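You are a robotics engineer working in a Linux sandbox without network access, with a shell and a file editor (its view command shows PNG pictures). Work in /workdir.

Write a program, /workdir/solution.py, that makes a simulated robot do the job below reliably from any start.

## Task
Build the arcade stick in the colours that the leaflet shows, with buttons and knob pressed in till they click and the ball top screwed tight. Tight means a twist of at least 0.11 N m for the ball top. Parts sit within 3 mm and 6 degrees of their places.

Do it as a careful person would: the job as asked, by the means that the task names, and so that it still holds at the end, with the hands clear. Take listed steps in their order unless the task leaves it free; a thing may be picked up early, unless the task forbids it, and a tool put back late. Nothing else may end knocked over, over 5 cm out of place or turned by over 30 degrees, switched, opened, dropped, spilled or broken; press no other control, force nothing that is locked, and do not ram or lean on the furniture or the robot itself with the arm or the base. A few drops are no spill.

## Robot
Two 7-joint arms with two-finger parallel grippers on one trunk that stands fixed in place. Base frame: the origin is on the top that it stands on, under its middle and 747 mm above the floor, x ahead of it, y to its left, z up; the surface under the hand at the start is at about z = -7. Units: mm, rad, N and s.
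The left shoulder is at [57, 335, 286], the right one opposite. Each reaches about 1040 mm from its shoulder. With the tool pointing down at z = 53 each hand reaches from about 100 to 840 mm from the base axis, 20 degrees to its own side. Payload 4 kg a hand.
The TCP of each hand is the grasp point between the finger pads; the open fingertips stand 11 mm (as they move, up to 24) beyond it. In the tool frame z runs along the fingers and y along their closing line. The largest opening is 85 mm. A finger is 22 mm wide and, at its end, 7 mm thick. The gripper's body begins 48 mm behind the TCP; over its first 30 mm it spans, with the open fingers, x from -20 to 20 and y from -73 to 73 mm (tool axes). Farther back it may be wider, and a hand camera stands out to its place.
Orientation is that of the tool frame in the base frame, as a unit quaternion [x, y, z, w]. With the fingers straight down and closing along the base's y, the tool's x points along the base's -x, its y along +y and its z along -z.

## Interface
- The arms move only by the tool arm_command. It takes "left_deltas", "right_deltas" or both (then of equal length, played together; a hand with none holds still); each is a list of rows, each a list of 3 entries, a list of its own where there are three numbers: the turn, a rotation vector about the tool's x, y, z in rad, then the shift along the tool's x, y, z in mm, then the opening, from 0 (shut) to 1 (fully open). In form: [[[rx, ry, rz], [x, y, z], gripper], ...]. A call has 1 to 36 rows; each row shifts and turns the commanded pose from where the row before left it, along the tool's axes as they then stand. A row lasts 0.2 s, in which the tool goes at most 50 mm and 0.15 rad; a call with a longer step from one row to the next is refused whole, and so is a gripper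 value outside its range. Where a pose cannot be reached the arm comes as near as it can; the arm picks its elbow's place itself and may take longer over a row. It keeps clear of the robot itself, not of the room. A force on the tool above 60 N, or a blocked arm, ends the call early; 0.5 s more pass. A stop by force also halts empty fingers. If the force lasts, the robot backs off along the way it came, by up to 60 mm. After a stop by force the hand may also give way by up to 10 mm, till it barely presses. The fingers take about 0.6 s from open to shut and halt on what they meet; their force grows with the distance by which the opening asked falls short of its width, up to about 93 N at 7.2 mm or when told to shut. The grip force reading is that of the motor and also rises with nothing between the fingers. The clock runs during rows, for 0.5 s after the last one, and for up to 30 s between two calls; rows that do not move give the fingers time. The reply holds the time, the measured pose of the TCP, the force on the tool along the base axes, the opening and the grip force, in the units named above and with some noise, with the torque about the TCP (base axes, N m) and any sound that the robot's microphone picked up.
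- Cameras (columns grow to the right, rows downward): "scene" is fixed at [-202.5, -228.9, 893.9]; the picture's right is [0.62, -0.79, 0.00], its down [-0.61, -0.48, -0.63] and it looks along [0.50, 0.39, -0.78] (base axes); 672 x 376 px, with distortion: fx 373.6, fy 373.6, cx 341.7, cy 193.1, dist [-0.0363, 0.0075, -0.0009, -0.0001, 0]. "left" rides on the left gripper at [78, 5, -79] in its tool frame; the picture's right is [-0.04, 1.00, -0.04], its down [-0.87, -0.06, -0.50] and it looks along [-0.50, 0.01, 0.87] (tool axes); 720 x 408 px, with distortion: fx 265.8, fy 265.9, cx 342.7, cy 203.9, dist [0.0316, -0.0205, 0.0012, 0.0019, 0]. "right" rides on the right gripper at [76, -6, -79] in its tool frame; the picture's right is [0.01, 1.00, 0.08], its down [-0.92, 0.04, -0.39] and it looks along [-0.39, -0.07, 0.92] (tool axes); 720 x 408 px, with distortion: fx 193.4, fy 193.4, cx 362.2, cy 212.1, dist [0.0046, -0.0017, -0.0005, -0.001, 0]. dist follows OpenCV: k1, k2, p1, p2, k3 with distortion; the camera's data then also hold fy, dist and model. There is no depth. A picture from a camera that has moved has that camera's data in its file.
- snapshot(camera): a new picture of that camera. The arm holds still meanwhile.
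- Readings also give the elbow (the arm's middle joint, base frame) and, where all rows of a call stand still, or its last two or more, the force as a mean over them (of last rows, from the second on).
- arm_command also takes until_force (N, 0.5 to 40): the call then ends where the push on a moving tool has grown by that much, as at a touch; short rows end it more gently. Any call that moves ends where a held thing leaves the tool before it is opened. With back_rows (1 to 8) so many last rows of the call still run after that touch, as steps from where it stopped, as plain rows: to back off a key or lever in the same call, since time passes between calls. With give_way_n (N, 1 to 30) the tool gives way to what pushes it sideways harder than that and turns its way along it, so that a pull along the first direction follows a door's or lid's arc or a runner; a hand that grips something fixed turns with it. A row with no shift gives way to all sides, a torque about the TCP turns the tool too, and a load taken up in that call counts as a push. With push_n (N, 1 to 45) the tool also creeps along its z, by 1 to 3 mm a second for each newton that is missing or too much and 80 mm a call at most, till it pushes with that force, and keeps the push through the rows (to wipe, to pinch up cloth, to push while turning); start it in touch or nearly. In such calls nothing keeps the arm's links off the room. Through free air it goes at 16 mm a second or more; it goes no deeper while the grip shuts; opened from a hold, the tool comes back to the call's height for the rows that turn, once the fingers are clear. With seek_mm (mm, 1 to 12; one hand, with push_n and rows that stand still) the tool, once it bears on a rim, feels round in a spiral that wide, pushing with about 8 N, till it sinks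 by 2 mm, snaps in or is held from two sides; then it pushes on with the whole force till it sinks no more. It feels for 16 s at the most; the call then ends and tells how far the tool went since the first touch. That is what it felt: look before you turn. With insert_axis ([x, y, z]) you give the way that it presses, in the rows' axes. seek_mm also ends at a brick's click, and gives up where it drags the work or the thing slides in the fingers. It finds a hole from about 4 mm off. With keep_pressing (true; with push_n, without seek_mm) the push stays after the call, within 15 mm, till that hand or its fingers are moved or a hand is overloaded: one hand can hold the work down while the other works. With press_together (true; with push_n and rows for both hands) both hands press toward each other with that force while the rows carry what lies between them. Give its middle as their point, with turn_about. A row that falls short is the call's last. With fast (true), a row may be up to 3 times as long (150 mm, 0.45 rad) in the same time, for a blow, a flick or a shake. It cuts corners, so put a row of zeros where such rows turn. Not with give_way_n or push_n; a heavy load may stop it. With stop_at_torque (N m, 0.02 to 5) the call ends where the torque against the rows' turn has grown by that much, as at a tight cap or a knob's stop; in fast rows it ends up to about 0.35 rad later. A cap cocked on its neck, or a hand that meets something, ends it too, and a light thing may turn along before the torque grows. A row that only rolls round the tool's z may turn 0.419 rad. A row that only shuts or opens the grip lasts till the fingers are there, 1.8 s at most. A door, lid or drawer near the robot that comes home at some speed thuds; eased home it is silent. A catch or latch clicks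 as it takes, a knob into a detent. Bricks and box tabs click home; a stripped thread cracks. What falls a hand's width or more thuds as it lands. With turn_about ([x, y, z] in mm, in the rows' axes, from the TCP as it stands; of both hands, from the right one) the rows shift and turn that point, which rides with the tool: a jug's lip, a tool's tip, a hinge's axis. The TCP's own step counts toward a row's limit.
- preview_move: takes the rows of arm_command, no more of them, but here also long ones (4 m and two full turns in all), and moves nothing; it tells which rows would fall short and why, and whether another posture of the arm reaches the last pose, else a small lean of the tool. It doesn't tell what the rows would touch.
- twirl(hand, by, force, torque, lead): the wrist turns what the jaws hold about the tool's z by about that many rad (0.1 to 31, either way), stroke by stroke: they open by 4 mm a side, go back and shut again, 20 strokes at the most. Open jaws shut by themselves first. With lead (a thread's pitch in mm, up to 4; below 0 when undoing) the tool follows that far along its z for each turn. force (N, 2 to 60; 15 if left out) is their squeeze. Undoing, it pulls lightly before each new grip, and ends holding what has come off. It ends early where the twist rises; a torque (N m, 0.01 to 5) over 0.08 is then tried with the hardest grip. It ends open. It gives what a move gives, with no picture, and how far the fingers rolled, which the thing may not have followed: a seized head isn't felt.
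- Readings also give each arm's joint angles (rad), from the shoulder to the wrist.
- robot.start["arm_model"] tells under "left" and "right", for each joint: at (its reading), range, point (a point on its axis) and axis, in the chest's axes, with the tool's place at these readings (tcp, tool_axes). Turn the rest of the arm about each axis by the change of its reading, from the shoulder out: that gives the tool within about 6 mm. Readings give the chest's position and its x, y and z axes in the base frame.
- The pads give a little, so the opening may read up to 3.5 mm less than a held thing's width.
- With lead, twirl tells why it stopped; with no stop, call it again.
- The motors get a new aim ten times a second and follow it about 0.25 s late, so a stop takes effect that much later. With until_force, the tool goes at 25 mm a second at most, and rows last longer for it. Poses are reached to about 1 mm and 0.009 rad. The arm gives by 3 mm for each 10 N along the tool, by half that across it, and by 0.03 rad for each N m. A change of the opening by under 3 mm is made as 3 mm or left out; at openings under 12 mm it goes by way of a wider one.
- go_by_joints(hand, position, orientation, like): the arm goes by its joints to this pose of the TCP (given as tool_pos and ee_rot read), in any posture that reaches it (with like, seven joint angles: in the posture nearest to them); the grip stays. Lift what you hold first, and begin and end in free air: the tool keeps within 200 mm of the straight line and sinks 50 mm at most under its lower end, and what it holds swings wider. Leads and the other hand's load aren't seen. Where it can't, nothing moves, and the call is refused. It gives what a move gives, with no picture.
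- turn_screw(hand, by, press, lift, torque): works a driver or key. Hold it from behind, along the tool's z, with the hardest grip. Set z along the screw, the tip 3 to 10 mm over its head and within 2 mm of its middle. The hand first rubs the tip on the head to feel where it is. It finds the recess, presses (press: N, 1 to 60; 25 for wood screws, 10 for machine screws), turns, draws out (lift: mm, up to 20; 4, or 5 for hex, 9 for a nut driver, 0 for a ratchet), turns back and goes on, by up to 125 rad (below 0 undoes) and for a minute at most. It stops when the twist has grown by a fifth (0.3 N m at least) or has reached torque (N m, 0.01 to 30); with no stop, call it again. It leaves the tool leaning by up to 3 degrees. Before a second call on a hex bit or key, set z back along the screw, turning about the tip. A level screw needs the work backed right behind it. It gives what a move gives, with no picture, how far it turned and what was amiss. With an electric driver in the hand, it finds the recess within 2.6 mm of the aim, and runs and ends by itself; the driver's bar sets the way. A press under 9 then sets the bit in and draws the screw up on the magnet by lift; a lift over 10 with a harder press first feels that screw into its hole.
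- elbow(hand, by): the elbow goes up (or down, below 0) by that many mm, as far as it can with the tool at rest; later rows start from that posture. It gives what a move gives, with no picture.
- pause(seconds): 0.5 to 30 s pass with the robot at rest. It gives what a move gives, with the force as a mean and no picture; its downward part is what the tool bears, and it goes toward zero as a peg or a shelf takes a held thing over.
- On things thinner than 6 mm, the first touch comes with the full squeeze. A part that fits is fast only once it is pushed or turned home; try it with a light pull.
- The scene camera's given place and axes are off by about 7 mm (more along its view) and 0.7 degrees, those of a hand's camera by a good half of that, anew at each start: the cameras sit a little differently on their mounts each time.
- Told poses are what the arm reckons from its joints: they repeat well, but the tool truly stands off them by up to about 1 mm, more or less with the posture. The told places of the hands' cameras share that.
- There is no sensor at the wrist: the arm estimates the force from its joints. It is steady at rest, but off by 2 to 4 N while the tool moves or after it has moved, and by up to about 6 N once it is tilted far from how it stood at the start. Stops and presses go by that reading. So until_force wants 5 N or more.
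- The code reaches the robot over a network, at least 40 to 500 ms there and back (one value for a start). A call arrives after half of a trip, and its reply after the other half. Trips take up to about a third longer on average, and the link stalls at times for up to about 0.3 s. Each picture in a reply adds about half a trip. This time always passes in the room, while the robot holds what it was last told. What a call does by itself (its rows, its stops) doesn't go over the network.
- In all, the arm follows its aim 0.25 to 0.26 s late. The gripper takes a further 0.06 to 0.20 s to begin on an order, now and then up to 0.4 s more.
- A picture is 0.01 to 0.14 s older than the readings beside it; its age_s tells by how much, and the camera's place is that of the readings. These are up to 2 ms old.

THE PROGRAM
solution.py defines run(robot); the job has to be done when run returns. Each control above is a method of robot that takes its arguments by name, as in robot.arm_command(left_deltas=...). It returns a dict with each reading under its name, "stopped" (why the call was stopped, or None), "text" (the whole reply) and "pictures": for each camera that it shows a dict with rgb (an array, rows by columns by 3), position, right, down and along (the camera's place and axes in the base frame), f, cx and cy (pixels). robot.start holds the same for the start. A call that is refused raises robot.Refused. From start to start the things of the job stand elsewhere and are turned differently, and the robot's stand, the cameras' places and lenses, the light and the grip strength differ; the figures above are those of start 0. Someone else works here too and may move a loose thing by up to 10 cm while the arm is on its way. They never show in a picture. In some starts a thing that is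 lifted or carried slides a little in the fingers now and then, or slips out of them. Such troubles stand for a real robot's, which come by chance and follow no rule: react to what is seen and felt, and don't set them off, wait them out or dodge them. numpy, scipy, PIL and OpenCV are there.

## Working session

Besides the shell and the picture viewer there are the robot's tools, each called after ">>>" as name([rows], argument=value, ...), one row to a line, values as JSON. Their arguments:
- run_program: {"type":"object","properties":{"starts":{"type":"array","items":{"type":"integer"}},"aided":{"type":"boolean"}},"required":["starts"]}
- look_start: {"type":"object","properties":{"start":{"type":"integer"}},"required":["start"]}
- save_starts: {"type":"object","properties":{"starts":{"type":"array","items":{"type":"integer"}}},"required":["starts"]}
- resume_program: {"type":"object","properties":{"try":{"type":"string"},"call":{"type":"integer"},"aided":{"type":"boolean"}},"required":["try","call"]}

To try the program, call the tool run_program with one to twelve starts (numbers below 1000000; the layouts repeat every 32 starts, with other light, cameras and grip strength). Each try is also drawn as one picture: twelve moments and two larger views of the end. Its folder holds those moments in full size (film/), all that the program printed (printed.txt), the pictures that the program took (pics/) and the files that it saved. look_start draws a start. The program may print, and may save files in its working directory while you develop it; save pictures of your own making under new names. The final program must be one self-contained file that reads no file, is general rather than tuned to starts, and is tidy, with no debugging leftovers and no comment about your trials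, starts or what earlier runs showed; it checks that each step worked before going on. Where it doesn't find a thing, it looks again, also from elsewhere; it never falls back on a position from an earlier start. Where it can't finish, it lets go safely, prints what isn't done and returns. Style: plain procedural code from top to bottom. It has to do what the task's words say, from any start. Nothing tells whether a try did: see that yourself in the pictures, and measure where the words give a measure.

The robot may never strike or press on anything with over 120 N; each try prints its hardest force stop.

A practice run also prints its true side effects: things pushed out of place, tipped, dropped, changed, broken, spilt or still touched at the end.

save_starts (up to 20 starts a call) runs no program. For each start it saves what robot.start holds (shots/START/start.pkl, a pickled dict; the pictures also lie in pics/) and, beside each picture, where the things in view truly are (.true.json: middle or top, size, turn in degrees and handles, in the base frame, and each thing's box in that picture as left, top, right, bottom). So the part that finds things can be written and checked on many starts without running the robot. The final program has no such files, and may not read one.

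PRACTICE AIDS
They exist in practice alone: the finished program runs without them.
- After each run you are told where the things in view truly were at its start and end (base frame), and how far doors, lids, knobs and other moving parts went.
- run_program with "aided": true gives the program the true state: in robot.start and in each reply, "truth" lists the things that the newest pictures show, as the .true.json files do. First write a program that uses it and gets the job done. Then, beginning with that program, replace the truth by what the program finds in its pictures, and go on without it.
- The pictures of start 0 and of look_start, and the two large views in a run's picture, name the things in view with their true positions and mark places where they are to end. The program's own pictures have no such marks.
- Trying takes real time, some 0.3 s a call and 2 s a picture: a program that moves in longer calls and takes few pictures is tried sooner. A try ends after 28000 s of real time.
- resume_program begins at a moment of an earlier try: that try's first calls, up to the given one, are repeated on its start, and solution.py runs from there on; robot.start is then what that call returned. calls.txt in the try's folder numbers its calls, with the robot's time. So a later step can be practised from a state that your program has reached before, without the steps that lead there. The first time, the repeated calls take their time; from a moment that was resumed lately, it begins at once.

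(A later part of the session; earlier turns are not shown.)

```bash
cd /workdir && cat src/10_kit.py src/20_geometry.py src/30_case.py src/40_leaflet.py
```

```text
"""Builds the arcade stick as its leaflet shows it.

Lengths are in mm, angles in rad, and places in the base frame unless a name says otherwise.
The kit's measures are nominal: its true scale is measured on the case.
"""
import cv2
import numpy as np
from scipy.optimize import least_squares, linear_sum_assignment, minimize
from scipy.spatial import ConvexHull
from scipy.spatial.transform import Rotation

HANDS = ("left", "right")
X, Y, Z = 0, 1, 2
UP = np.array([0.0, 0.0, 1.0])

# The robot.
SHOULDERS = {"left": np.array([60, 330, 285.9]), "right": np.array([60, -330, 285.9])}
JOINT_SIGNS = {"left": np.array([-1, 1, 1, 1, 1, 1, 1]), "right": np.array([1, 1, -1, 1, -1, 1, -1])}
JOINT_LOW = np.array([-3.05, -2.19, -3.05, 0.2, -3.05, -2.04, -2.7])
JOINT_HIGH = np.array([3.05, 2.19, 3.05, 2.53, 3.05, 2.04, 2.7])
UPPER_ARM, FOREARM, WRIST_TO_TCP = 420.8, 314.4, 309.5
FULL_OPENING, FINGER_HALF_WIDTH = 85.0, 11.0
SIGHT_LINE = np.array([-0.24, 0.0, 0.97])
SWIVELS = (0.0, -0.5, 0.5, -1.0, 1.0)
PITCHES = np.radians(np.arange(-24, 57, 8))
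HEADINGS = np.radians(np.arange(0, 360, 15))

# The case in its own frame: from the middle of the panel, x to the player's right, y away from the player.
CASE_HALF = np.array([145.5, 98.0])
CASE_HEIGHT = 50.0
PANEL_THICKNESS = 2.4
HOLES = np.array([[-62.5 + 35 * i, 67] for i in range(6)]
                 + [[-4.5 + 37 * i, y - drop] for drop in (0, 39) for i, y in enumerate((1, 15, 15, 9))])
HOLE_SHAPES = ["small"] * 6 + ["large"] * 8
HOLE_RADII = np.array([12.0] * 6 + [14.9] * 8)
POST = np.array([-114.7, 67.0])
SHAFT = np.array([-92.5, -19.0])
BARE_SPOT = np.array([-45.0, -62.0])
POST_HEIGHT, SHAFT_HEIGHT, COLLAR_RADIUS = 13.0, 41.0, 11.0

# Every loose part is round. Its profile lists (radius, height) from the foot up.
PROFILES = {
    "large": [(14.3, 0), (14.5, 20), (16.5, 20), (16.5, 21.5), (15.5, 23), (12.5, 23), (12.5, 26.5), (6, 28)],
    "small": [(11, 0), (11.6, 17), (13.5, 17), (13.5, 18.3), (12.5, 19.5), (9.2, 19.5), (9.2, 23), (5, 24)],
    "knob": [(11, 0), (11, 17), (10, 18)],
    "sleeve": [(6.7, 0), (6.7, 29)],
    "washer": [(19, 0), (19, 2)],
    "ball": [(17.5 * np.sin(a), 16 - 17.5 * np.cos(a)) for a in np.linspace(0.417, 3.1, 16)],
}
LYING_TILT = {"large": 84, "small": 83, "knob": 90, "sleeve": 90, "washer": 0, "ball": 0}
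HUES = {"red": 3, "orange": 24, "yellow": 49, "green": 131, "blue": 217, "pink": 335}
COLOURS = {"large": ["red", "yellow", "green", "blue"], "small": ["orange", "black"], "knob": ["grey"],
           "sleeve": ["black"], "washer": ["black"], "ball": ["pink"]}
# Where each is gripped above its foot, and by how much less than its width the fingers are told to open.
GRIP_HEIGHT = {"large": 20.7, "small": 18.6, "knob": 11.0, "sleeve": 20.0, "washer": 1.5, "ball": 15.0}
SQUEEZE = {"large": 7.0, "small": 7.0, "knob": 5.0, "sleeve": 3.0, "washer": 6.5, "ball": 6.0}
# The height of its foot over the panel: where it meets its seat, where it is surely led, and where it is let go.
ENTRY = {"large": (0, -4, -12), "small": (0, -4, -10.5), "knob": (13, 10, 4), "sleeve": (41, 26, 2),
         "washer": (41, 24, 5), "ball": (41, 38.3, 34)}
# The height of its foot over the panel when it rests in its seat, and when it is home.
LOOSE = {"large": -19.0, "small": -16.0, "knob": 3.0, "sleeve": 0.0, "washer": 0.0, "ball": 35.5}
HOME = {"large": -20.0, "small": -17.0, "knob": 2.0, "sleeve": 0.0, "washer": 0.0, "ball": 31.0}
# Grips for tight places: how far beside the usual point of the pads, and how much nearer to their ends.
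TIGHT_GRIPS = ((-7.0, 0.0), (7.0, 0.0), (0.0, 3.5))
CORNER_GRIP = (-7.0, 3.5)
PICK_RISE, HOVER = 100.0, 52.0
PROOF_TWIST = 0.35
SURE_MATCH = 0.6
RACK_HEIGHT, WASHER_PERCH = 8.0, 20.0

# The leaflet, from its lower edge under the drawing "from above": to the reader's right and up the board.
LEAFLET_LEAN = np.radians(29.5)
LEAFLET_SPAN = (-332.0, 118.0)
DRAWING_MIDDLE = np.array([0.0, 51.5])
DRAWING_SCALE = 0.365


class Setback(Exception):
    """A step did not go as meant."""


# ---------------------------------------------------------------- geometry and pictures

def about(axis, angles):
    """Rotation matrices about a coordinate axis, for one angle or an array of them."""
    first, second = (axis + 1) % 3, (axis + 2) % 3
    matrices = np.zeros(np.shape(angles) + (3, 3))
    matrices[..., axis, axis] = 1
    matrices[..., first, first] = matrices[..., second, second] = np.cos(angles)
    matrices[..., second, first], matrices[..., first, second] = np.sin(angles), -np.sin(angles)
    return matrices


def wrap(angle):
    return (angle + np.pi) % (2 * np.pi) - np.pi


def length(vectors):
    return np.linalg.norm(vectors, axis=-1)


def unit(vectors):
    return vectors / (length(vectors)[..., None] + 1e-12)


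def circle(count):
    angles = np.linspace(0, 2 * np.pi, count, endpoint=False)
    return np.c_[np.cos(angles), np.sin(angles)]


def leaning(degrees, count):
    """Unit vectors at these angles from the vertical, in count directions each."""
    return np.array([np.r_[np.sin(tilt) * way, np.cos(tilt)] for tilt in np.radians(degrees) for way in circle(count)])


def grid(*ranges):
    """All combinations of the given coordinates; the last axis runs over the coordinates."""
    return np.stack(np.meshgrid(*ranges, indexing="ij"), axis=-1)


def tool_axes(heading, pitch=0.0):
    """The tool pointing down with its camera toward heading, the fingers then tipped that way by pitch."""
    return about(Z, heading) @ np.diag([1.0, -1.0, -1.0]) @ about(Y, pitch)


def tool_pose(readings, hand):
    return np.array(readings[hand + "_tool_pos"]), Rotation.from_quat(readings[hand + "_ee_rot"]).as_matrix()


def tip_reach(opening):
    """How far the fingertips stand beyond the TCP."""
    return min(24.0, np.sqrt(57.2 ** 2 - (opening / 2 - 4.9) ** 2) - 32)


def grip_point(pitch, aside=0.0, shallow=0.0):
    """The point between the pads that holds a part; it keeps close to their lowest corner."""
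    across = np.clip(aside - 5 * np.sin(2 * pitch), -7 - shallow, 7 + shallow)
    return np.stack(np.broadcast_arrays(across, 0.0, tip_reach(0) - 5 + shallow), axis=-1)


def touch_point(pitch):
    """The point of the shut fingertips that meets a level face first."""
    return np.stack(np.broadcast_arrays(-FINGER_HALF_WIDTH * np.sign(pitch), 0.0, tip_reach(0)), axis=-1)


def gripper_boxes(opening):
    """The fingers, their links and the gripper's body as (x range, y range, z range) in the tool frame."""
    half, tip = opening / 2, tip_reach(opening)
    boxes = []
    for side in (-1, 1):
        boxes += [((-11, 11), (side * half, side * (half + 7.5)), (tip - 8, tip)),
                  ((-11, 11), (side * half, side * (half + 13)), (tip - 38, tip - 8)),
                  ((-19, 19), (side * (half - 4), side * (half + 32)), (-50, tip - 38))]
    return boxes + [((-20, 20), (-73, 73), (-90, -45)), ((-38, 38), (-42, 42), (-145, -58))]


def make_view(picture, readings, hand):
    """A picture with what is needed to measure in it; hand is None for the fixed camera."""
    rgb = picture["rgb"].astype(np.float32)
    smooth = cv2.GaussianBlur(rgb, (0, 0), 0.7)
    dx, dy = (cv2.Scharr(smooth, -1, *order) / 32 for order in ((1, 0), (0, 1)))
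    view = {"hand": hand, "rgb": smooth, "pale": rgb.min(axis=2),
            "slopes": np.dstack([(dx * dx).sum(2), (dx * dy).sum(2), (dy * dy).sum(2)]),
            "focal": np.array([picture["f"], picture.get("fy", picture["f"])]),
            "middle": np.array([picture["cx"], picture["cy"]]), "dist": picture.get("dist", np.zeros(5)),
            "eye": np.array(picture["position"], float),
            "axes": np.array([picture["right"], picture["down"], picture["along"]], float),
            "clear": np.pad(np.ones((rgb.shape[0] - 4, rgb.shape[1] - 4), np.uint8), 2)}
    view["told"] = (view["eye"], view["axes"])
    if hand:
        view["tool"] = tool_pose(readings, hand)
        for box in gripper_boxes(readings[hand + "_width"]):
            points = grid(*(np.linspace(*span, 5) for span in box))
            view["clear"] = blank_out(view, view["clear"], view["tool"][0] + points @ view["tool"][1].T)
    return view


def trimmed(view, trim):
    """The view with its camera shifted (mm) and turned (mrad) on its mount, in tool axes."""
    eye, axes = view["told"]
    tool = view["tool"][1]
    turn = Rotation.from_rotvec(tool @ trim[3:] / 1000).as_matrix()
    return dict(view, eye=eye + tool @ trim[:3], axes=axes @ turn.T)


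def project(view, points):
    """The pixels of points; what lies outside the field of view lands far outside the picture."""
    local = (points - view["eye"]) @ view["axes"].T
    depth = np.maximum(local[..., 2], 1e-3)
    x, y = local[..., 0] / depth, local[..., 1] / depth
    shrink = np.minimum(1, 20 / (np.hypot(x, y) + 1e-9))
    x, y = x * shrink, y * shrink
    k1, k2, p1, p2, k3 = view["dist"]
    r2 = np.minimum(x * x + y * y, 2.6)
    bulge = 1 + r2 * (k1 + r2 * (k2 + r2 * k3))
    bent = np.stack([x * bulge + 2 * p1 * x * y + p2 * (r2 + 2 * x * x),
                     y * bulge + 2 * p2 * x * y + p1 * (r2 + 2 * y * y)], axis=-1)
    return bent * view["focal"] + view["middle"]


def sample(image, pixels):
    """The image's values at an array of pixels, zero outside it."""
    spots = pixels.reshape(-1, pixels.shape[-2], 2).astype(np.float32)
    return cv2.remap(image, spots, None, cv2.INTER_LINEAR).reshape(pixels.shape[:-1] + image.shape[2:])


def in_sight(view, pixels):
    """Which pixels are neither hidden by the hand nor in the far corners of the lens."""
    return (sample(view["clear"], pixels) > 0) & (length((pixels - view["middle"]) / view["focal"]) < 1.45)


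def blank_out(view, mask, points):
    """The mask without what a convex body through these points hides."""
    points = points.reshape(-1, 3)
    points = points[(points - view["eye"]) @ view["axes"][2] > 5]
    mask = mask.copy()
    if len(points) > 2:
        cv2.fillConvexPoly(mask, cv2.convexHull(project(view, points).round().astype(np.int32)), 0)
    return mask


def level_grid(view, height, step):
    """Points of a level plane around what the view looks at."""
    middle = view["eye"] + view["axes"][2] * 250
    offsets = np.arange(-520, 520, step)
    return grid(middle[0] + offsets, middle[1] + offsets, [height])[:, :, 0]


def peaks(response, size, floor, count):
    """The indices of the highest local maxima."""
    spots = np.argwhere((response == cv2.dilate(response, np.ones((size, size), np.uint8))) & (response > floor))
    return tuple(spots[np.argsort(-response[tuple(spots.T)])[:count]].T)


def outward_normals(pixels):
    """The normals of closed outlines, whose points run along the last axis but one."""
    along = np.roll(pixels, 1, axis=-2) - np.roll(pixels, -1, axis=-2)
    normals = unit(along[..., ::-1] * [1, -1])
    away = pixels - pixels.mean(axis=-2, keepdims=True)
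    return normals * np.sign((normals * away).sum(axis=(-1, -2), keepdims=True))


def nearest_edges(image, pixels, normals, reach):
    """The offset and strength of the best edge along each normal; in a grey image it has to brighten outward."""
    steps = np.arange(-reach - 1.5, reach + 1.51, 0.25)
    values = sample(image, pixels[:, None] + steps[:, None] * normals[:, None])
    rise = values[:, 4:] - values[:, :-4]
    rise = length(rise) if rise.ndim == 3 else rise
    steps = steps[2:-2]
    best = (rise * np.exp(-0.5 * (steps / (reach + 1)) ** 2)).argmax(axis=1)
    strength = rise[np.arange(len(best)), best]
    weight = np.maximum(rise - 0.7 * strength[:, None], 1e-9) * (abs(steps - steps[best, None]) < 1.3)
    return (weight * steps).sum(axis=1) / weight.sum(axis=1), strength


# ---------------------------------------------------------------- seeing the case

def on_case(case, spots, heights=0.0):
    """Nominal places on the case in the base frame; case is (x, y, z of the panel, yaw, scale)."""
    spots = np.asarray(spots, float)
    local = np.concatenate([spots, np.broadcast_to(heights, spots.shape[:-1])[..., None]], axis=-1)
    return case[:3] + case[4] * local @ about(Z, case[3]).T


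def spot_case(view, height):
    """A rough pose of the case from the pattern of its holes or buttons, or None."""
    plane = level_grid(view, height, 2.0)
    pixels = project(view, plane)
    pale = np.log(sample(view["pale"], pixels) + 15)
    around = cv2.morphologyEx(pale, cv2.MORPH_CLOSE, cv2.getStructuringElement(cv2.MORPH_ELLIPSE, (23, 23)))
    dark = np.clip(around - pale, 0, 0.6) * in_sight(view, pixels)
    blobs = cv2.GaussianBlur(dark, (0, 0), 3.5) - cv2.GaussianBlur(dark, (0, 0), 6)
    found = plane[peaks(blobs, 11, 0.06, 70)] @ [1, 1j, 0]
    model = np.vstack([HOLES, SHAFT]) @ [1, 1j]
    best_score, best = 7.5, None
    for a, b in ((0, 3), (2, 5), (6, 9), (10, 13), (1, 10), (4, 13)):
        factors = (found[None] - found[:, None]) / (model[b] - model[a])
        for i, j in np.argwhere((abs(factors) > 0.85) & (abs(factors) < 1.15)):
            origin = found[i] - factors[i, j] * model[a]
            misses = abs((origin + factors[i, j] * model)[:, None] - found).min(axis=1)
            score = np.exp(-(misses / 5) ** 2).sum()
            if score > best_score:
                best_score = score
                best = np.array([origin.real, origin.imag, height, np.angle(factors[i, j]), abs(factors[i, j])])
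    return best


def panel_rings(case, eye, built):
    """The round outlines on the panel as seen from eye, in the case's frame: spots and heights by ring and point."""
    eye, outward = (eye - case[:3]) @ about(Z, case[3]) / case[4], circle(24)
    spots, heights = [], []
    for place, shape, spot, radius in zip([*range(len(HOLES)), "washer"], HOLE_SHAPES + ["washer"],
                                          [*HOLES, SHAFT], [*HOLE_RADII, COLLAR_RADIUS]):
        lean = ((spot + radius * outward - eye[:2]) * outward).sum(axis=1) / eye[Z]
        if place in built:
            edges = np.array([(r, h + HOME[shape]) for r, h in PROFILES[shape] if h + HOME[shape] >= 0])
            radii, levels = edges[(edges[:, :1] + edges[:, 1:] * lean).argmax(axis=0)].T
        else:
            radii, levels = np.full(len(lean), radius), -PANEL_THICKNESS * (lean > 0) * (shape != "washer")
        spots.append(spot + radii[:, None] * outward)
        heights.append(levels)
    return np.array(spots), np.array(heights)


def panel_edges(view, case, built, reach):
    """Matches between the panel's round edges and the picture: spots, heights, pixels and normals."""
    spots, heights = panel_rings(case, view["eye"], built)
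    pixels = project(view, on_case(case, spots, heights))
    normals = outward_normals(pixels).reshape(-1, 2)
    pixels = pixels.reshape(-1, 2)
    pixels_per_mm = view["focal"][0] / length(case[:3] - view["eye"])
    offsets, strength = nearest_edges(view["pale"], pixels, normals, max(1.5, reach * pixels_per_mm))
    pixels = pixels + offsets[:, None] * normals
    good = (strength > 8) & in_sight(view, pixels + 3 * normals) & in_sight(view, pixels - 3 * normals)
    return spots.reshape(-1, 2)[good], heights.ravel()[good], pixels[good], normals[good]


def panel_misfit(view, case, edges):
    spots, heights, pixels, normals = edges
    return ((project(view, on_case(case, spots, heights)) - pixels) * normals).sum(axis=1)


def track_case(view, case, built, free=(0, 1, 3)):
    """The case's pose refined in one view, or None if the picture does not bear it out."""
    change = np.eye(5)[list(free)] * [1, 1, 1, 0.01, 0.01]
    for reach in (6, 3, 1.5):
        edges = panel_edges(view, case, built, reach)
        if len(edges[0]) < 30:
            return None
        fit = least_squares(lambda x: np.r_[panel_misfit(view, case + x @ change, edges), 0.05 * x],
                            np.zeros(len(free)), loss="cauchy", f_scale=0.3 * reach)
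        case = case + fit.x @ change
    expected = in_sight(view, project(view, on_case(case, *panel_rings(case, view["eye"], built)))).sum()
    return case if (abs(fit.fun) < 1.2).sum() > 0.5 * expected else None


def sight_case(view, height, built):
    """The pose and scale of the case, wherever the view shows it, or None."""
    rough = spot_case(view, height)
    return None if rough is None else track_case(view, rough, built, free=(0, 1, 3, 4))


def calibrate(sightings, panel_height=None):
    """Fits the empty case's pose and scale and one camera's trim to views, each with the pose that it shows.

    Also returns by how many pixels the worst view is still off.
    """
    edges = [(view, panel_edges(view, seen, (), 1.5)) for view, seen in sightings]

    def errors(x):
        case, trim, swell = x[:5], x[5:11], x[11]
        return [panel_misfit(trimmed(view, trim), case, matches) + swell for view, matches in edges]

    def misfit(x, tolerance):
        off = np.concatenate(errors(x))
        felt = 0.0 if panel_height is None else 30 * (x[Z] - panel_height)
        return np.r_[off / (1 + (off / tolerance) ** 2) ** 0.4, 0.5 * x[5:8], 0.25 * x[8:11], felt]

    x = np.r_[sightings[-1][1], np.zeros(7)]
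    for tolerance in (20, 0.5):
        x = least_squares(misfit, x, x_scale="jac", args=(tolerance,)).x
    return x[:5], x[5:11], max(np.median(abs(off)) for off in errors(x))


# ---------------------------------------------------------------- seeing the leaflet

def on_leaflet(leaflet, spots):
    """Nominal places on the leaflet in the base frame; leaflet is (x, y, z of the table, reader's heading, scale)."""
    leaflet = np.asarray(leaflet)[..., None, :]
    c, s = np.cos(leaflet[..., 3]), np.sin(leaflet[..., 3])
    right, back, up = spots[:, 0], spots[:, 1] * np.sin(LEAFLET_LEAN), spots[:, 1] * np.cos(LEAFLET_LEAN)
    return leaflet[..., :3] + leaflet[..., 4:] * np.stack([c * back + s * right, s * back - c * right, up + 0 * c], -1)


def drawing_pattern(step, blur):
    """Spots in and around the drawing "from above", and how pale and how colourful each is whatever the hues."""
    spots = grid(np.arange(-102, 102.1, step), np.arange(-42, 42.1, step)).reshape(-1, 2)
    discs = np.vstack([HOLES, SHAFT]) * DRAWING_SCALE
    off_discs = length(spots[:, None] - discs) - (np.r_[HOLE_RADII, 16] + 1.5) * DRAWING_SCALE
    off_panel = (abs(spots) - CASE_HALF * DRAWING_SCALE).max(axis=1)
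    pale = np.tanh(off_panel / blur) + 0.6 * np.tanh(off_discs.min(axis=1) / blur)
    return spots + DRAWING_MIDDLE, pale, -np.tanh(off_discs[:, 6:].min(axis=1) / blur)


def correlation(first, second, seen):
    """The correlation along the last axis over what is seen, marked down where much is hidden."""
    share = seen.mean(axis=-1, keepdims=True) + 1e-9
    a, b = ((values - (values * seen).mean(axis=-1, keepdims=True) / share) * seen for values in (first, second))
    spread = np.sqrt(((a * a).mean(axis=-1) + 1e-4) * ((b * b).mean(axis=-1) + 1e-4))
    return (a * b).mean(axis=-1) / spread * np.minimum(1, share[..., 0] / 0.8)


def drawing_match(view, leaflet, pattern):
    """How well the picture shows the drawing, for one pose of the leaflet or an array of poses."""
    spots, pale, colourful = pattern
    pixels = project(view, on_leaflet(leaflet, spots))
    seen = in_sight(view, pixels)
    rgb = np.log(sample(view["rgb"], pixels) + 30)
    tint = rgb - rgb.mean(axis=-1, keepdims=True)
    tint = length(tint - np.median(tint, axis=-2, keepdims=True))
    return (correlation(rgb.min(axis=-1), pale, seen) + correlation(tint, colourful, seen)) / 2


def refine_leaflet(views, leaflet, blur):
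    """The pose near the given one that matches all the views best, and its match."""
    pattern = drawing_pattern(blur + 1, blur)
    steps = np.eye(5)[[0, 1, 3, 4]] * [5, 5, 0, 0.1, 0.05]

    def cost(x):
        pose = leaflet + x @ steps
        return (pose[4] - 1) ** 2 - np.mean([drawing_match(view, pose, pattern) for view in views])

    fit = minimize(cost, np.zeros(4), method="Nelder-Mead",
                   options={"initial_simplex": np.vstack([np.zeros(4), np.eye(4)]), "xatol": 0.1, "fatol": 1e-3})
    return leaflet + fit.x @ steps, -fit.fun


def spot_leaflet(view, table):
    """The likeliest pose of the leaflet in one view, and its match."""
    poses = grid(np.arange(250, 850, 12), np.arange(-650, 650, 16), [table], np.radians(np.arange(-60, 61, 20)), [1])
    poses = poses[:, :, 0, :, 0]
    toward = poses[..., :2] - view["eye"][:2]
    facing = toward[..., 0] * np.cos(poses[..., 3]) + toward[..., 1] * np.sin(poses[..., 3]) > 0
    usable = facing & in_sight(view, project(view, on_leaflet(poses, DRAWING_MIDDLE[None])[..., 0, :]))
    matches = np.zeros(usable.shape, np.float32)
    if usable.any():
        matches[usable] = drawing_match(view, poses[usable], drawing_pattern(14, 8))
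    fits = [refine_leaflet([view], poses[i, j, matches[i, j].argmax()], 4)
            for i, j in zip(*peaks(matches.max(axis=2), 5, 0.3, 12))]
    fits = [refine_leaflet([view], pose, 2) for pose, _ in sorted(fits, key=lambda fit: -fit[1])[:3]]
    return max(fits, key=lambda fit: fit[1], default=(None, 0.0))


def read_colours(view, leaflet):
    """The colour that the drawing gives each hole, and how clear the least clear of them is."""
    def inks(spot, radius):
        spots = DRAWING_MIDDLE + DRAWING_SCALE * (spot + radius * circle(12))
        return sample(view["rgb"], project(view, on_leaflet(leaflet, spots)))

    balance = 110 / (np.median(inks(BARE_SPOT, 15), axis=0) + 1)
    colours, clarity = [], 1.0
    for hole, radius, shape in zip(HOLES, HOLE_RADII, HOLE_SHAPES):
        ranking = sorted((likeness(colour, balance * inks(hole, 0.45 * radius)).mean(), colour) for colour in COLOURS[shape])
        colours.append(ranking[-1][1])
        clarity = min(clarity, ranking[-1][0] - ranking[-2][0])
    return colours, clarity
```

```bash
cd /workdir && cat src/50_parts.py src/60_arms.py src/70_moves.py
```

```text
# ---------------------------------------------------------------- seeing the loose parts

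def new_part(colour, shape, scale, foot, floor=-np.inf):
    """An upright part, of which nothing shows below floor."""
    profile = np.array(PROFILES[shape]) * scale
    radius, height = profile.max(axis=0)
    return {"colour": colour, "shape": shape, "profile": profile, "radius": radius, "height": height,
            "scale": scale, "foot": foot, "axis": UP, "floor": floor, "match": 0.0}


def middle_of(part):
    return part["foot"] + part["axis"] * part["height"] / 2


def moved(part, by):
    return dict(part, foot=part["foot"] + by)


def turned(part, axis):
    return dict(part, foot=middle_of(part) - axis * part["height"] / 2, axis=axis)


def upright(part):
    return part["axis"][Z] > 0.97


def astray(part):
    """Whether the part had to be searched for; only then is it known what it lies on."""
    return np.isfinite(part["floor"])


def square_to(direction):
    """Two unit vectors at right angles to the direction and to each other."""
    first = unit(np.cross(direction, np.eye(3)[abs(direction).argmin()]))
    return np.array([first, np.cross(direction, first)])


def part_rings(part, count):
    """Points on the part's surface, by ring of its profile."""
    radii, heights = part["profile"].T[..., None, None]
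    return part["foot"] + heights * part["axis"] + radii * (circle(count) @ square_to(part["axis"]))


def lowest(part):
    return part_rings(part, 32)[..., Z].min()


def silhouette(part, eye):
    """The part's outline as seen from eye, as points on the plane through its middle that faces the eye."""
    rays = np.maximum(part_rings(part, 32), [-np.inf, -np.inf, part["floor"]]) - eye
    toward = middle_of(part) - eye
    across = square_to(unit(toward))
    flat = rays @ across.T * (toward @ toward / (rays @ toward))[..., None]
    mask = np.zeros((320, 320), np.uint8)
    for pair in zip(flat, flat[1:]):
        cv2.fillConvexPoly(mask, cv2.convexHull((np.vstack(pair) * 6 + 160).round().astype(np.int32)), 1)
    contour = cv2.findContours(mask, cv2.RETR_EXTERNAL, cv2.CHAIN_APPROX_NONE)[0][0][:, 0]
    return middle_of(part) + (contour[np.arange(48) * len(contour) // 48] - 160) / 6 @ across


def edge_support(view, pixels):
    """For outlines in a picture: how well the edges under them run along them (-1 to 1), and how strong they are."""
    x, y = np.moveaxis(outward_normals(pixels), -1, 0)
    xx, xy, yy = np.moveaxis(sample(view["slopes"], pixels), -1, 0)
    seen = in_sight(view, pixels)
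    agreement = seen * ((xx - yy) * (x * x - y * y) + 4 * xy * x * y) / (xx + yy + 25)
    counted = np.maximum(seen.sum(axis=-1), 0.6 * seen.shape[-1])
    return agreement.sum(axis=-1) / counted, (np.maximum(agreement, 0) * (xx + yy) ** 0.25).sum(axis=-1) / counted


def fit_part(view, part, reach, directions=np.eye(3)[:2]):
    """The part shifted along two directions, by up to reach, to where the picture shows it best, with its match."""
    for span in (reach, reach / 5):
        shifts = grid(*[np.linspace(-span, span, 15)] * 2).reshape(-1, 2) @ directions
        match, strength = edge_support(view, project(view, silhouette(part, view["eye"]) + shifts[:, None]))
        part = moved(part, shifts[strength.argmax()])
    colours = {colour: colour_match(view, part, colour) for colour in COLOURS[part["shape"]]}
    colour = part["colour"] or max(colours, key=colours.get)
    return dict(part, colour=colour, match=match[strength.argmax()] * colours[colour])


def likeness(colour, rgb):
    """How much each of an array of RGB values looks like the named colour, from 0 to 1."""
    hue, saturation, value = cv2.cvtColor(np.float32(rgb).reshape(1, -1, 3), cv2.COLOR_RGB2HSV)[0].T
    if colour == "black":
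        return np.interp(value, (100, 170), (1, 0)) * np.interp(saturation * value, (35, 75), (1, 0))
    if colour == "grey":
        return np.interp(value, (60, 110), (0, 1)) * np.interp(saturation, (0.2, 0.4), (1, 0))
    off_hue = abs((hue - HUES[colour] + 180) % 360 - 180)
    return np.interp(off_hue, (5, 15, 32), (1, 0.85, 0)) * np.interp(saturation, (0.2, 0.4), (0, 1))


def colour_match(view, part, colour):
    """How well what lies inside the part's outline bears out the colour; glossy sides may mirror other colours."""
    outline = silhouette(part, view["eye"])
    middle = outline.mean(axis=0)
    points = middle + (outline - middle) * np.array([0.3, 0.55, 0.7, 0.8])[:, None, None]
    return np.sort(likeness(colour, sample(view["rgb"], project(view, points))))[-80:].mean()


def blobs(view, height, colour=None):
    """Places on a level plane where something small stands out from all around it, in any way or by one colour."""
    plane = level_grid(view, height, 2.5)
    pixels = project(view, plane)
    rgb = sample(view["rgb"], pixels)
    tones = np.log(rgb + 25) if colour is None else likeness(colour, rgb).reshape(rgb.shape[:2] + (1,)) * np.ones(3)
    tones = cv2.GaussianBlur(tones - 0.6 * tones.mean(axis=-1, keepdims=True), (0, 0), 2.2)
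    contrasts = [length(tones - np.roll(tones, step, axis=(0, 1))) for step in (circle(12) * 11).round().astype(int)]
    response = cv2.GaussianBlur(np.sort(contrasts, axis=0)[:4].mean(axis=0), (0, 0), 2.5)
    response *= in_sight(view, pixels) & (unit(view["eye"] - plane)[..., Z] > 0.6)
    return plane[peaks(response, 11, 0.035, 120)]


def overlap(first, second):
    """Whether the two stand for one thing; two that both match well may touch and overhang each other."""
    share = 0.72 if min(first["match"], second["match"]) > 0.5 else 1
    return length((middle_of(first) - middle_of(second))[:2]) < share * (first["radius"] + second["radius"])


def match_of(part):
    return part["match"]


def distinct(parts):
    """Of parts that overlap, only the one that matches best."""
    kept = []
    for part in sorted(parts, key=match_of, reverse=True):
        if not any(overlap(part, better) for better in kept):
            kept.append(part)
    return kept


# ---------------------------------------------------------------- where the arms can go

def arm_frames(hand, joints):
    """The elbow, the wrist, the TCP and the tool's axes for an array of joint angles."""
    q = np.moveaxis(joints * JOINT_SIGNS[hand], -1, 0)
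    upper = about(Z, q[0]) @ about(Y, q[1])
    fore = upper @ about(Z, q[2]) @ about(Y, q[3])
    axes = fore @ about(Z, q[4]) @ about(Y, q[5]) @ about(Z, q[6] + np.pi)
    elbow = SHOULDERS[hand] + UPPER_ARM * upper[..., Z]
    wrist = elbow + FOREARM * fore[..., Z]
    return elbow, wrist, wrist + WRIST_TO_TCP * axes[..., Z], axes


def solve_joints(hand, tcp, axes, swivel):
    """Joint angles for an array of tool poses, with the third joint at swivel; out of range where out of reach."""
    x, y, z = np.moveaxis(tcp - WRIST_TO_TCP * axes[..., Z] - SHOULDERS[hand], -1, 0)
    bend = np.arccos(np.clip((x * x + y * y + z * z - UPPER_ARM ** 2 - FOREARM ** 2) / (2 * UPPER_ARM * FOREARM), -1, 1))
    out, aside = FOREARM * np.sin(bend) * np.cos(swivel), FOREARM * np.sin(bend) * np.sin(swivel)
    spare = np.sqrt(np.maximum(x * x + y * y - aside ** 2, 0))
    swing = wrap(np.arctan2(y, x) - np.arctan2(aside, spare))
    lean = np.arctan2(spare, z) - np.arctan2(out, UPPER_ARM + FOREARM * np.cos(bend))
    rest = (about(Z, swing) @ about(Y, lean) @ about(Z, swivel) @ about(Y, bend)).swapaxes(-1, -2) @ axes
    twist, nod = np.arctan2(rest[..., Y, Z], rest[..., X, Z]), np.arccos(np.clip(rest[..., Z, Z], -1, 1))
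    flipped = abs(twist) > 2
    twist, nod = np.where(flipped, wrap(twist + np.pi), twist), np.where(flipped, -nod, nod)
    rest = (about(Z, twist) @ about(Y, nod)).swapaxes(-1, -2) @ rest
    roll = np.arctan2(-rest[..., Y, X], -rest[..., X, X])
    return np.stack([swing, lean, swivel + 0 * x, bend * (spare > 0), twist, nod, roll], axis=-1) * JOINT_SIGNS[hand]


def strain(joints):
    """A cost that grows as joints near their ends, and is infinite at them."""
    room = np.minimum(joints - JOINT_LOW, JOINT_HIGH - joints)
    return np.where(room.min(axis=-1) > 0.06, 8 * (np.maximum(0.4 - room, 0) ** 2).sum(axis=-1), np.inf)


def arm_points(hand, joints, opening, held=None):
    """Points along the arm and all over the hand and the part it holds, and how thick the robot is around each."""
    elbow, wrist, tcp, axes = arm_frames(hand, joints)
    limbs = np.concatenate([np.linspace((SHOULDERS[hand] + elbow) / 2, elbow, 3, endpoint=False, axis=-2),
                            np.linspace(elbow, wrist, 5, endpoint=False, axis=-2),
                            np.linspace(wrist, tcp - 150 * axes[..., Z], 4, axis=-2)], axis=-2)
    cameras = [((62, 105), (-22, 22), (-110, -68)), ((45, 75), (-45, 45), (-185, -142))]
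    local = [grid(*(np.linspace(*span, int(np.ptp(span) / 30) + 2) for span in box)).reshape(-1, 3)
             for box in gripper_boxes(opening) + cameras]
    local = np.vstack(local + ([] if held is None else list(part_rings(held, 6))))
    points = np.concatenate([limbs, tcp[..., None, :] + local @ axes.swapaxes(-1, -2)], axis=-2)
    return points, np.r_[np.full(limbs.shape[-2], 48.0), np.zeros(len(local))]


def block(middle, half, radius=0.0, axes=np.eye(3), berth=12.0):
    """An obstacle: a box grown sideways by radius, from which the robot would rather stay berth away."""
    return {"middle": np.array(middle, float), "half": np.array(half, float), "radius": radius, "axes": axes,
            "berth": berth}


def column(foot, radius, height, berth=12.0):
    return block(foot + UP * height / 2, UP * height / 2, radius, berth=berth)


def leeway(points, thickness, obstacles):
    """How much of each obstacle's berth a set of points leaves: 1 if all of it, below 0 if they touch."""
    shares = []
    for obstacle in obstacles:
        x, y, z = np.moveaxis(abs((points - obstacle["middle"]) @ obstacle["axes"]) - obstacle["half"], -1, 0)
        aside = np.where((x > 0) & (y > 0), np.hypot(x, y), np.maximum(x, y)) - obstacle["radius"]
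        shares.append((np.maximum(aside, z) - thickness).min(axis=-1) / obstacle["berth"])
    return np.minimum(np.stack(shares, axis=-1), 1)


def trunk_blocks():
    """The arms' pedestals and the fixed camera's mast."""
    blocks = [column(np.zeros(3), 48, 80, 20), block([-18, 0, 98], [92, 25, 18], berth=20),
              block([-100, 0, 500], [0, 0, 420], 18, about(Y, -0.245), 40)]
    for shoulder in SHOULDERS.values():
        blocks += [column(shoulder * [1, 1, 0], 47, 330, 25), block(shoulder * [1, 1, 0], [55, 55, 6])]
    return blocks


def room_blocks(job, spot=np.zeros(3)):
    """The table, the leaflet, and all that may stand in line with the leaflet or behind it, but not at spot."""
    leaflet, table = job["leaflet"], block(UP * (job["table"] - 500), [3000, 3000, 500], berth=4)
    if leaflet is None:
        return [table]
    level = about(Z, leaflet[3])
    board = level @ about(Y, LEAFLET_LEAN)
    middle = on_leaflet(leaflet, np.array([[np.mean(LEAFLET_SPAN), 165]]))[0]
    behind = max(120, (spot - middle) @ board[:, X] + 60)
    return [table,
            block(middle + board[:, X] * 60, [60, np.ptp(LEAFLET_SPAN) / 2 + 20, 190], axes=board, berth=30),
            block(middle + board[:, X] * (500 + behind), [500, 3000, 500], axes=board, berth=160),
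            block(leaflet[:3] + level[:, X] * 700, [500, 3000, 3000], axes=level, berth=90)]


def case_blocks(case, built):
    """The case and all that stands on its panel."""
    scale = case[4]
    standing = [(HOLES[place], HOLE_RADII[place] + 1.5, 8) for place in range(len(HOLES)) if place in built]
    standing += [(POST, 11, 20) if "knob" in built else (POST, 6, POST_HEIGHT),
                 (SHAFT, 18, 70) if "ball" in built else (SHAFT, 9, SHAFT_HEIGHT)]
    body = block(on_case(case, [0, 0], -25), (np.r_[CASE_HALF + 3, 25]) * scale, axes=about(Z, case[3]), berth=6)
    return [body] + [column(on_case(case, spot), radius * scale, height * scale) for spot, radius, height in standing]


def fixed_blocks(job, but=None):
    """All that stands still, but for one loose part."""
    blocks = trunk_blocks() + (room_blocks(job) if but is None else room_blocks(job, but["foot"]))
    if job["case"] is not None:
        blocks += case_blocks(job["case"], job["built"])
    things = distinct(job["parts"]) + ([job["last seen"]] if job["last seen"] else [])
    things = [part for part in things if but is None or not overlap(part, but)]
    return blocks + [block(middle_of(part), UP * part["height"] / 2, part["radius"]) for part in things]


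def off_area(job, spots):
    """How far spots lie outside the work area, beyond which other people's things may stand."""
    return (spots[..., :2] @ job["area"][:, :2].T + job["area"][:, 2]).max(axis=-1)


def arm_blocks(hand, joints):
    """An arm as obstacles; the last is its hand."""
    points, thickness = arm_points(hand, joints, 0)
    tcp, axes = arm_frames(hand, joints)[2:]
    return ([block(point, UP * 60, 70, berth=50) for point in points[thickness > 0]]
            + [block(tcp + axes @ [30, 0, -80], [75, 75, 105], axes=axes, berth=50)])


def other(hand):
    return HANDS[hand == "left"]


def nearer_hand(spot):
    return HANDS[int(spot[Y] < 0)]


def bearing(hand, spot):
    """The heading in which a spot lies from the arm's shoulder."""
    return np.arctan2(spot[Y] - SHOULDERS[hand][Y], spot[X] - SHOULDERS[hand][X])


def joints_of(job, hand):
    return np.array(job["readings"][hand + "_joint angles"])


def ways_to(job, hand, spot, tool_point, opening, obstacles, rise=0.0, pitches=PITCHES, headings=HEADINGS):
    """The ways of bringing a point of the tool to spot, straight down from rise above it.

    tool_point gives that point for a pitch. Each way has a cost, the joint angles at its top, and the
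    offset of the TCP from the spot.
    """
    pitch, heading = grid(pitches, headings).reshape(-1, 2).T
    axes = tool_axes(heading, pitch)
    tcp = spot - (axes @ tool_point(pitch)[..., None])[..., 0]
    low, top = (np.array([solve_joints(hand, tcp + UP * lift, axes, swivel) for swivel in SWIVELS]) for lift in (0, rise))
    costs = strain(low) + strain(top) + 20 * (np.maximum(abs(top - low) - 0.4, 0) ** 2).sum(axis=-1)
    costs += low ** 2 @ [0, 0, 0.4, 0, 0.1, 0, 0.02] + 0.05 * abs(top - joints_of(job, hand)).max(axis=-1)
    costs += np.maximum(off_area(job, np.array([tcp, tcp - WRIST_TO_TCP * axes[..., Z]])).max(axis=0) - 80, 0) / 50
    usable = np.flatnonzero(np.isfinite(costs.min(axis=0)))
    costs, low, top = (values[costs.argmin(axis=0)[usable], usable] for values in (costs, low, top))
    idle_arm = column(SHOULDERS[other(hand)] - UP * 60, 80, 500, 25)
    room = np.minimum(*(leeway(*arm_points(hand, joints, opening), obstacles + [idle_arm]) for joints in (low, top)))
    costs += 2 * ((1 - room) ** 2).sum(axis=-1) + 0.5 * (hand != job["working"])
    return [{"hand": hand, "cost": costs[i], "joints": top[i], "pitch": pitch[way], "heading": heading[way],
             "axes": axes[way], "offset": tcp[way] - spot} for i, way in enumerate(usable) if room[i].min() > 0]


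def slant(way):
    """The cost of not coming straight down; it is higher with the camera underneath."""
    return max(3 * way["pitch"], -7 * way["pitch"])


def route(job, hand, goal):
    """Postures through which the arm gets to the goal's joint angles as clear of everything as it can, if any."""
    start = joints_of(job, hand)
    obstacles = fixed_blocks(job) + arm_blocks(other(hand), joints_of(job, other(hand)))

    def room(joints):
        return leeway(*arm_points(hand, joints, job["opening"][hand], job["held"][hand]), obstacles)

    def raised(joints, lift):
        tcp, axes = arm_frames(hand, joints)[2:]
        return solve_joints(hand, tcp + UP * lift, axes, (joints * JOINT_SIGNS[hand])[2])

    def drawn_in(joints, lean, bend):
        return np.r_[joints[0], np.array([lean, 0, bend, 0, min(np.pi - lean - bend, 1.9)]) * JOINT_SIGNS[hand][1:6], 0]

    middle = (start + goal) / 2
    detours = [[]] + [[raised(middle, lift)] for lift in (50, 120)]
    detours += [[raised(start, lift), raised(goal, lift)] for lift in (60, 150)]
    for lean, bend in ((0.35, 1.5), (0.1, 1.7), (0.5, 0.9), (-0.45, 1.9)):
        detours += [[drawn_in(joints, lean, bend) for joints in stops] for stops in ([middle], [start], [goal], [start, goal])]
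    detours += [job["trail"][hand][-1:-count:-1] for count in (2, 3, 4)]
    wanted = 0.8 * room(np.array([start, goal])).min(axis=0)
    best_lack, best = np.inf, []
    for detour in detours:
        stops = [start] + detour + [goal]
        if all(np.isfinite(strain(joints)) for joints in detour):
            path = np.vstack([np.linspace(a, b, int(abs(b - a).max() / 0.05) + 2) for a, b in zip(stops, stops[1:])])
            left = room(path).min(axis=0)
            lack = (wanted - left).max() if (left > np.minimum(2 * wanted, 0.3 * wanted)).all() else np.inf
            if lack < best_lack:
                best_lack, best = lack, stops
            if lack <= 0:
                break
    return [joints for a, b in zip(best, best[1:]) for joints in np.linspace(a, b, int(abs(b - a)[0] / 1.3) + 2)[1:]]


# ---------------------------------------------------------------- moving and looking

def take_reply(job, hand, reply):
    """Notes the readings; after a stop, later rows start from where the tool and its fingers got."""
    job["readings"] = reply
    job["heard"] += str(reply.get("heard") or "")
    if reply["stopped"]:
        job["aim"][hand] = tool_pose(reply, hand)
        if "left the tool" in reply["stopped"]:
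            job["opening"][hand] = min(reply[hand + "_width"], FULL_OPENING)
    return reply["stopped"]


def move(job, hand, target, opening=None, step=40.0, **options):
    """Moves the TCP straight to target. Returns why the arm stopped early, or None."""
    position, axes = job["aim"][hand]
    job["aim"][hand] = (target, axes)
    if opening is not None:
        job["opening"][hand] = opening
    count = min(int(length(target - position) / step) + 1, 36)
    row = [[0, 0, 0], ((target - position) @ axes / count).tolist(), job["opening"][hand] / FULL_OPENING]
    return take_reply(job, hand, job["robot"].arm_command(**{hand + "_deltas": [row] * count}, **options))


def shift(job, hand, by, **options):
    return move(job, hand, job["aim"][hand][0] + by, **options)


def set_fingers(job, hand, opening):
    shift(job, hand, np.zeros(3), opening=opening)


def feel_down(job, hand):
    """Pushes down lightly and feels round until what bears on a rim slips past it."""
    shift(job, hand, np.zeros(3), push_n=7, seek_mm=3, insert_axis=(-UP @ job["aim"][hand][1]).tolist())


def roll(job, hand, angle):
    """Turns the tool about its own z."""
    position, axes = job["aim"][hand]
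    job["aim"][hand] = (position, axes @ about(Z, angle))
    count = int(abs(angle) / 0.25) + 1
    row = [[0, 0, float(angle) / count], [0, 0, 0], job["opening"][hand] / FULL_OPENING]
    take_reply(job, hand, job["robot"].arm_command(**{hand + "_deltas": [row] * count}))


def take_posture(job, hand, joints):
    """Moves the arm straight to these joint angles. Returns whether the robot would do it."""
    tcp, axes = arm_frames(hand, joints)[2:]
    try:
        reply = job["robot"].go_by_joints(hand=hand, position=tcp.tolist(), like=joints.tolist(),
                                          orientation=Rotation.from_matrix(axes).as_quat().tolist())
    except job["robot"].Refused:
        return False
    job["aim"][hand] = (tcp, axes)
    if take_reply(job, hand, reply):
        raise Setback(f"the {hand} arm stopped on its way: {reply['stopped']}")
    return True


def travel(job, hand, goal):
    """Takes the arm through free air to the goal's joint angles. Returns whether there was a way."""
    stops = route(job, hand, goal)
    for joints in stops:
        job["trail"][hand].append(joints_of(job, hand))
        if not take_posture(job, hand, joints):
            job["trail"][hand].pop()
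            return False
    return len(stops) > 0


def park(job, hand):
    """Draws the arm in and up, turned away from the work. Out of a tight spot it goes back the way it came."""
    outward = np.sign(SHOULDERS[hand][Y])
    swings = outward * np.radians([90, 110, 70, 130, 150, 50, 165])
    joints = np.array([[swing, 0.05, 0, 1.65, 0, np.pi - 1.7, 0] for swing in swings]) * JOINT_SIGNS[hand]
    room = leeway(*arm_points(hand, joints, FULL_OPENING), room_blocks(job)).min(axis=-1)
    way_back = job["trail"][hand][-3:]
    while not any(travel(job, hand, goal) for goal in joints[np.argsort(-room, kind="stable")]):
        if not way_back or not take_posture(job, hand, way_back.pop()):
            raise Setback(f"the {hand} arm cannot get out of the way")


def try_ways(job, ways, surcharge=slant):
    """Takes an arm to the top of the cheapest way that it can get to, the other one parked. Returns it, or None."""
    ways = sorted(ways, key=lambda way: way["cost"] + surcharge(way))
    while ways:
        hand, goal = ways[0]["hand"], ways[0]["joints"]
        if job["working"] != hand:
            park(job, other(hand))
            job["working"] = hand
        if travel(job, hand, goal):
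            return ways[0]
        ways = [way for way in ways if way["hand"] != hand or abs(way["joints"] - goal)[:4].max() > 0.2]
    return None


def go(job, ways, surcharge=slant):
    way = try_ways(job, ways, surcharge)
    if way is None:
        raise Setback("no arm can get there")
    return way


def look(job, hand):
    """A new view from the hand's camera."""
    picture = job["robot"].snapshot(camera=hand)["pictures"][hand]
    return trimmed(make_view(picture, job["readings"], hand), job["trims"][hand])


def look_at(job, hand, target, distance, heading, pitch=0.15):
    """A view of the target from about this distance and side, in a list that is empty if the arm cannot get there."""
    focus = job["eyes"][hand] + distance * SIGHT_LINE
    ways = ways_to(job, hand, target, lambda _: focus, FULL_OPENING, fixed_blocks(job))
    way = try_ways(job, ways, lambda way: 3 * (way["pitch"] - pitch) ** 2 + 0.3 * wrap(way["heading"] - heading) ** 2)
    return [look(job, hand)] if way else []


def look_near(job, target, distance, turn, pitch):
    """Like look_at, with the working arm if it can; turn counts from where the target lies for the arm."""
    for hand in (job["working"], other(job["working"])):
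        views = look_at(job, hand, target, distance, bearing(hand, target) + turn, pitch)
        if views:
            return views
    return []
```

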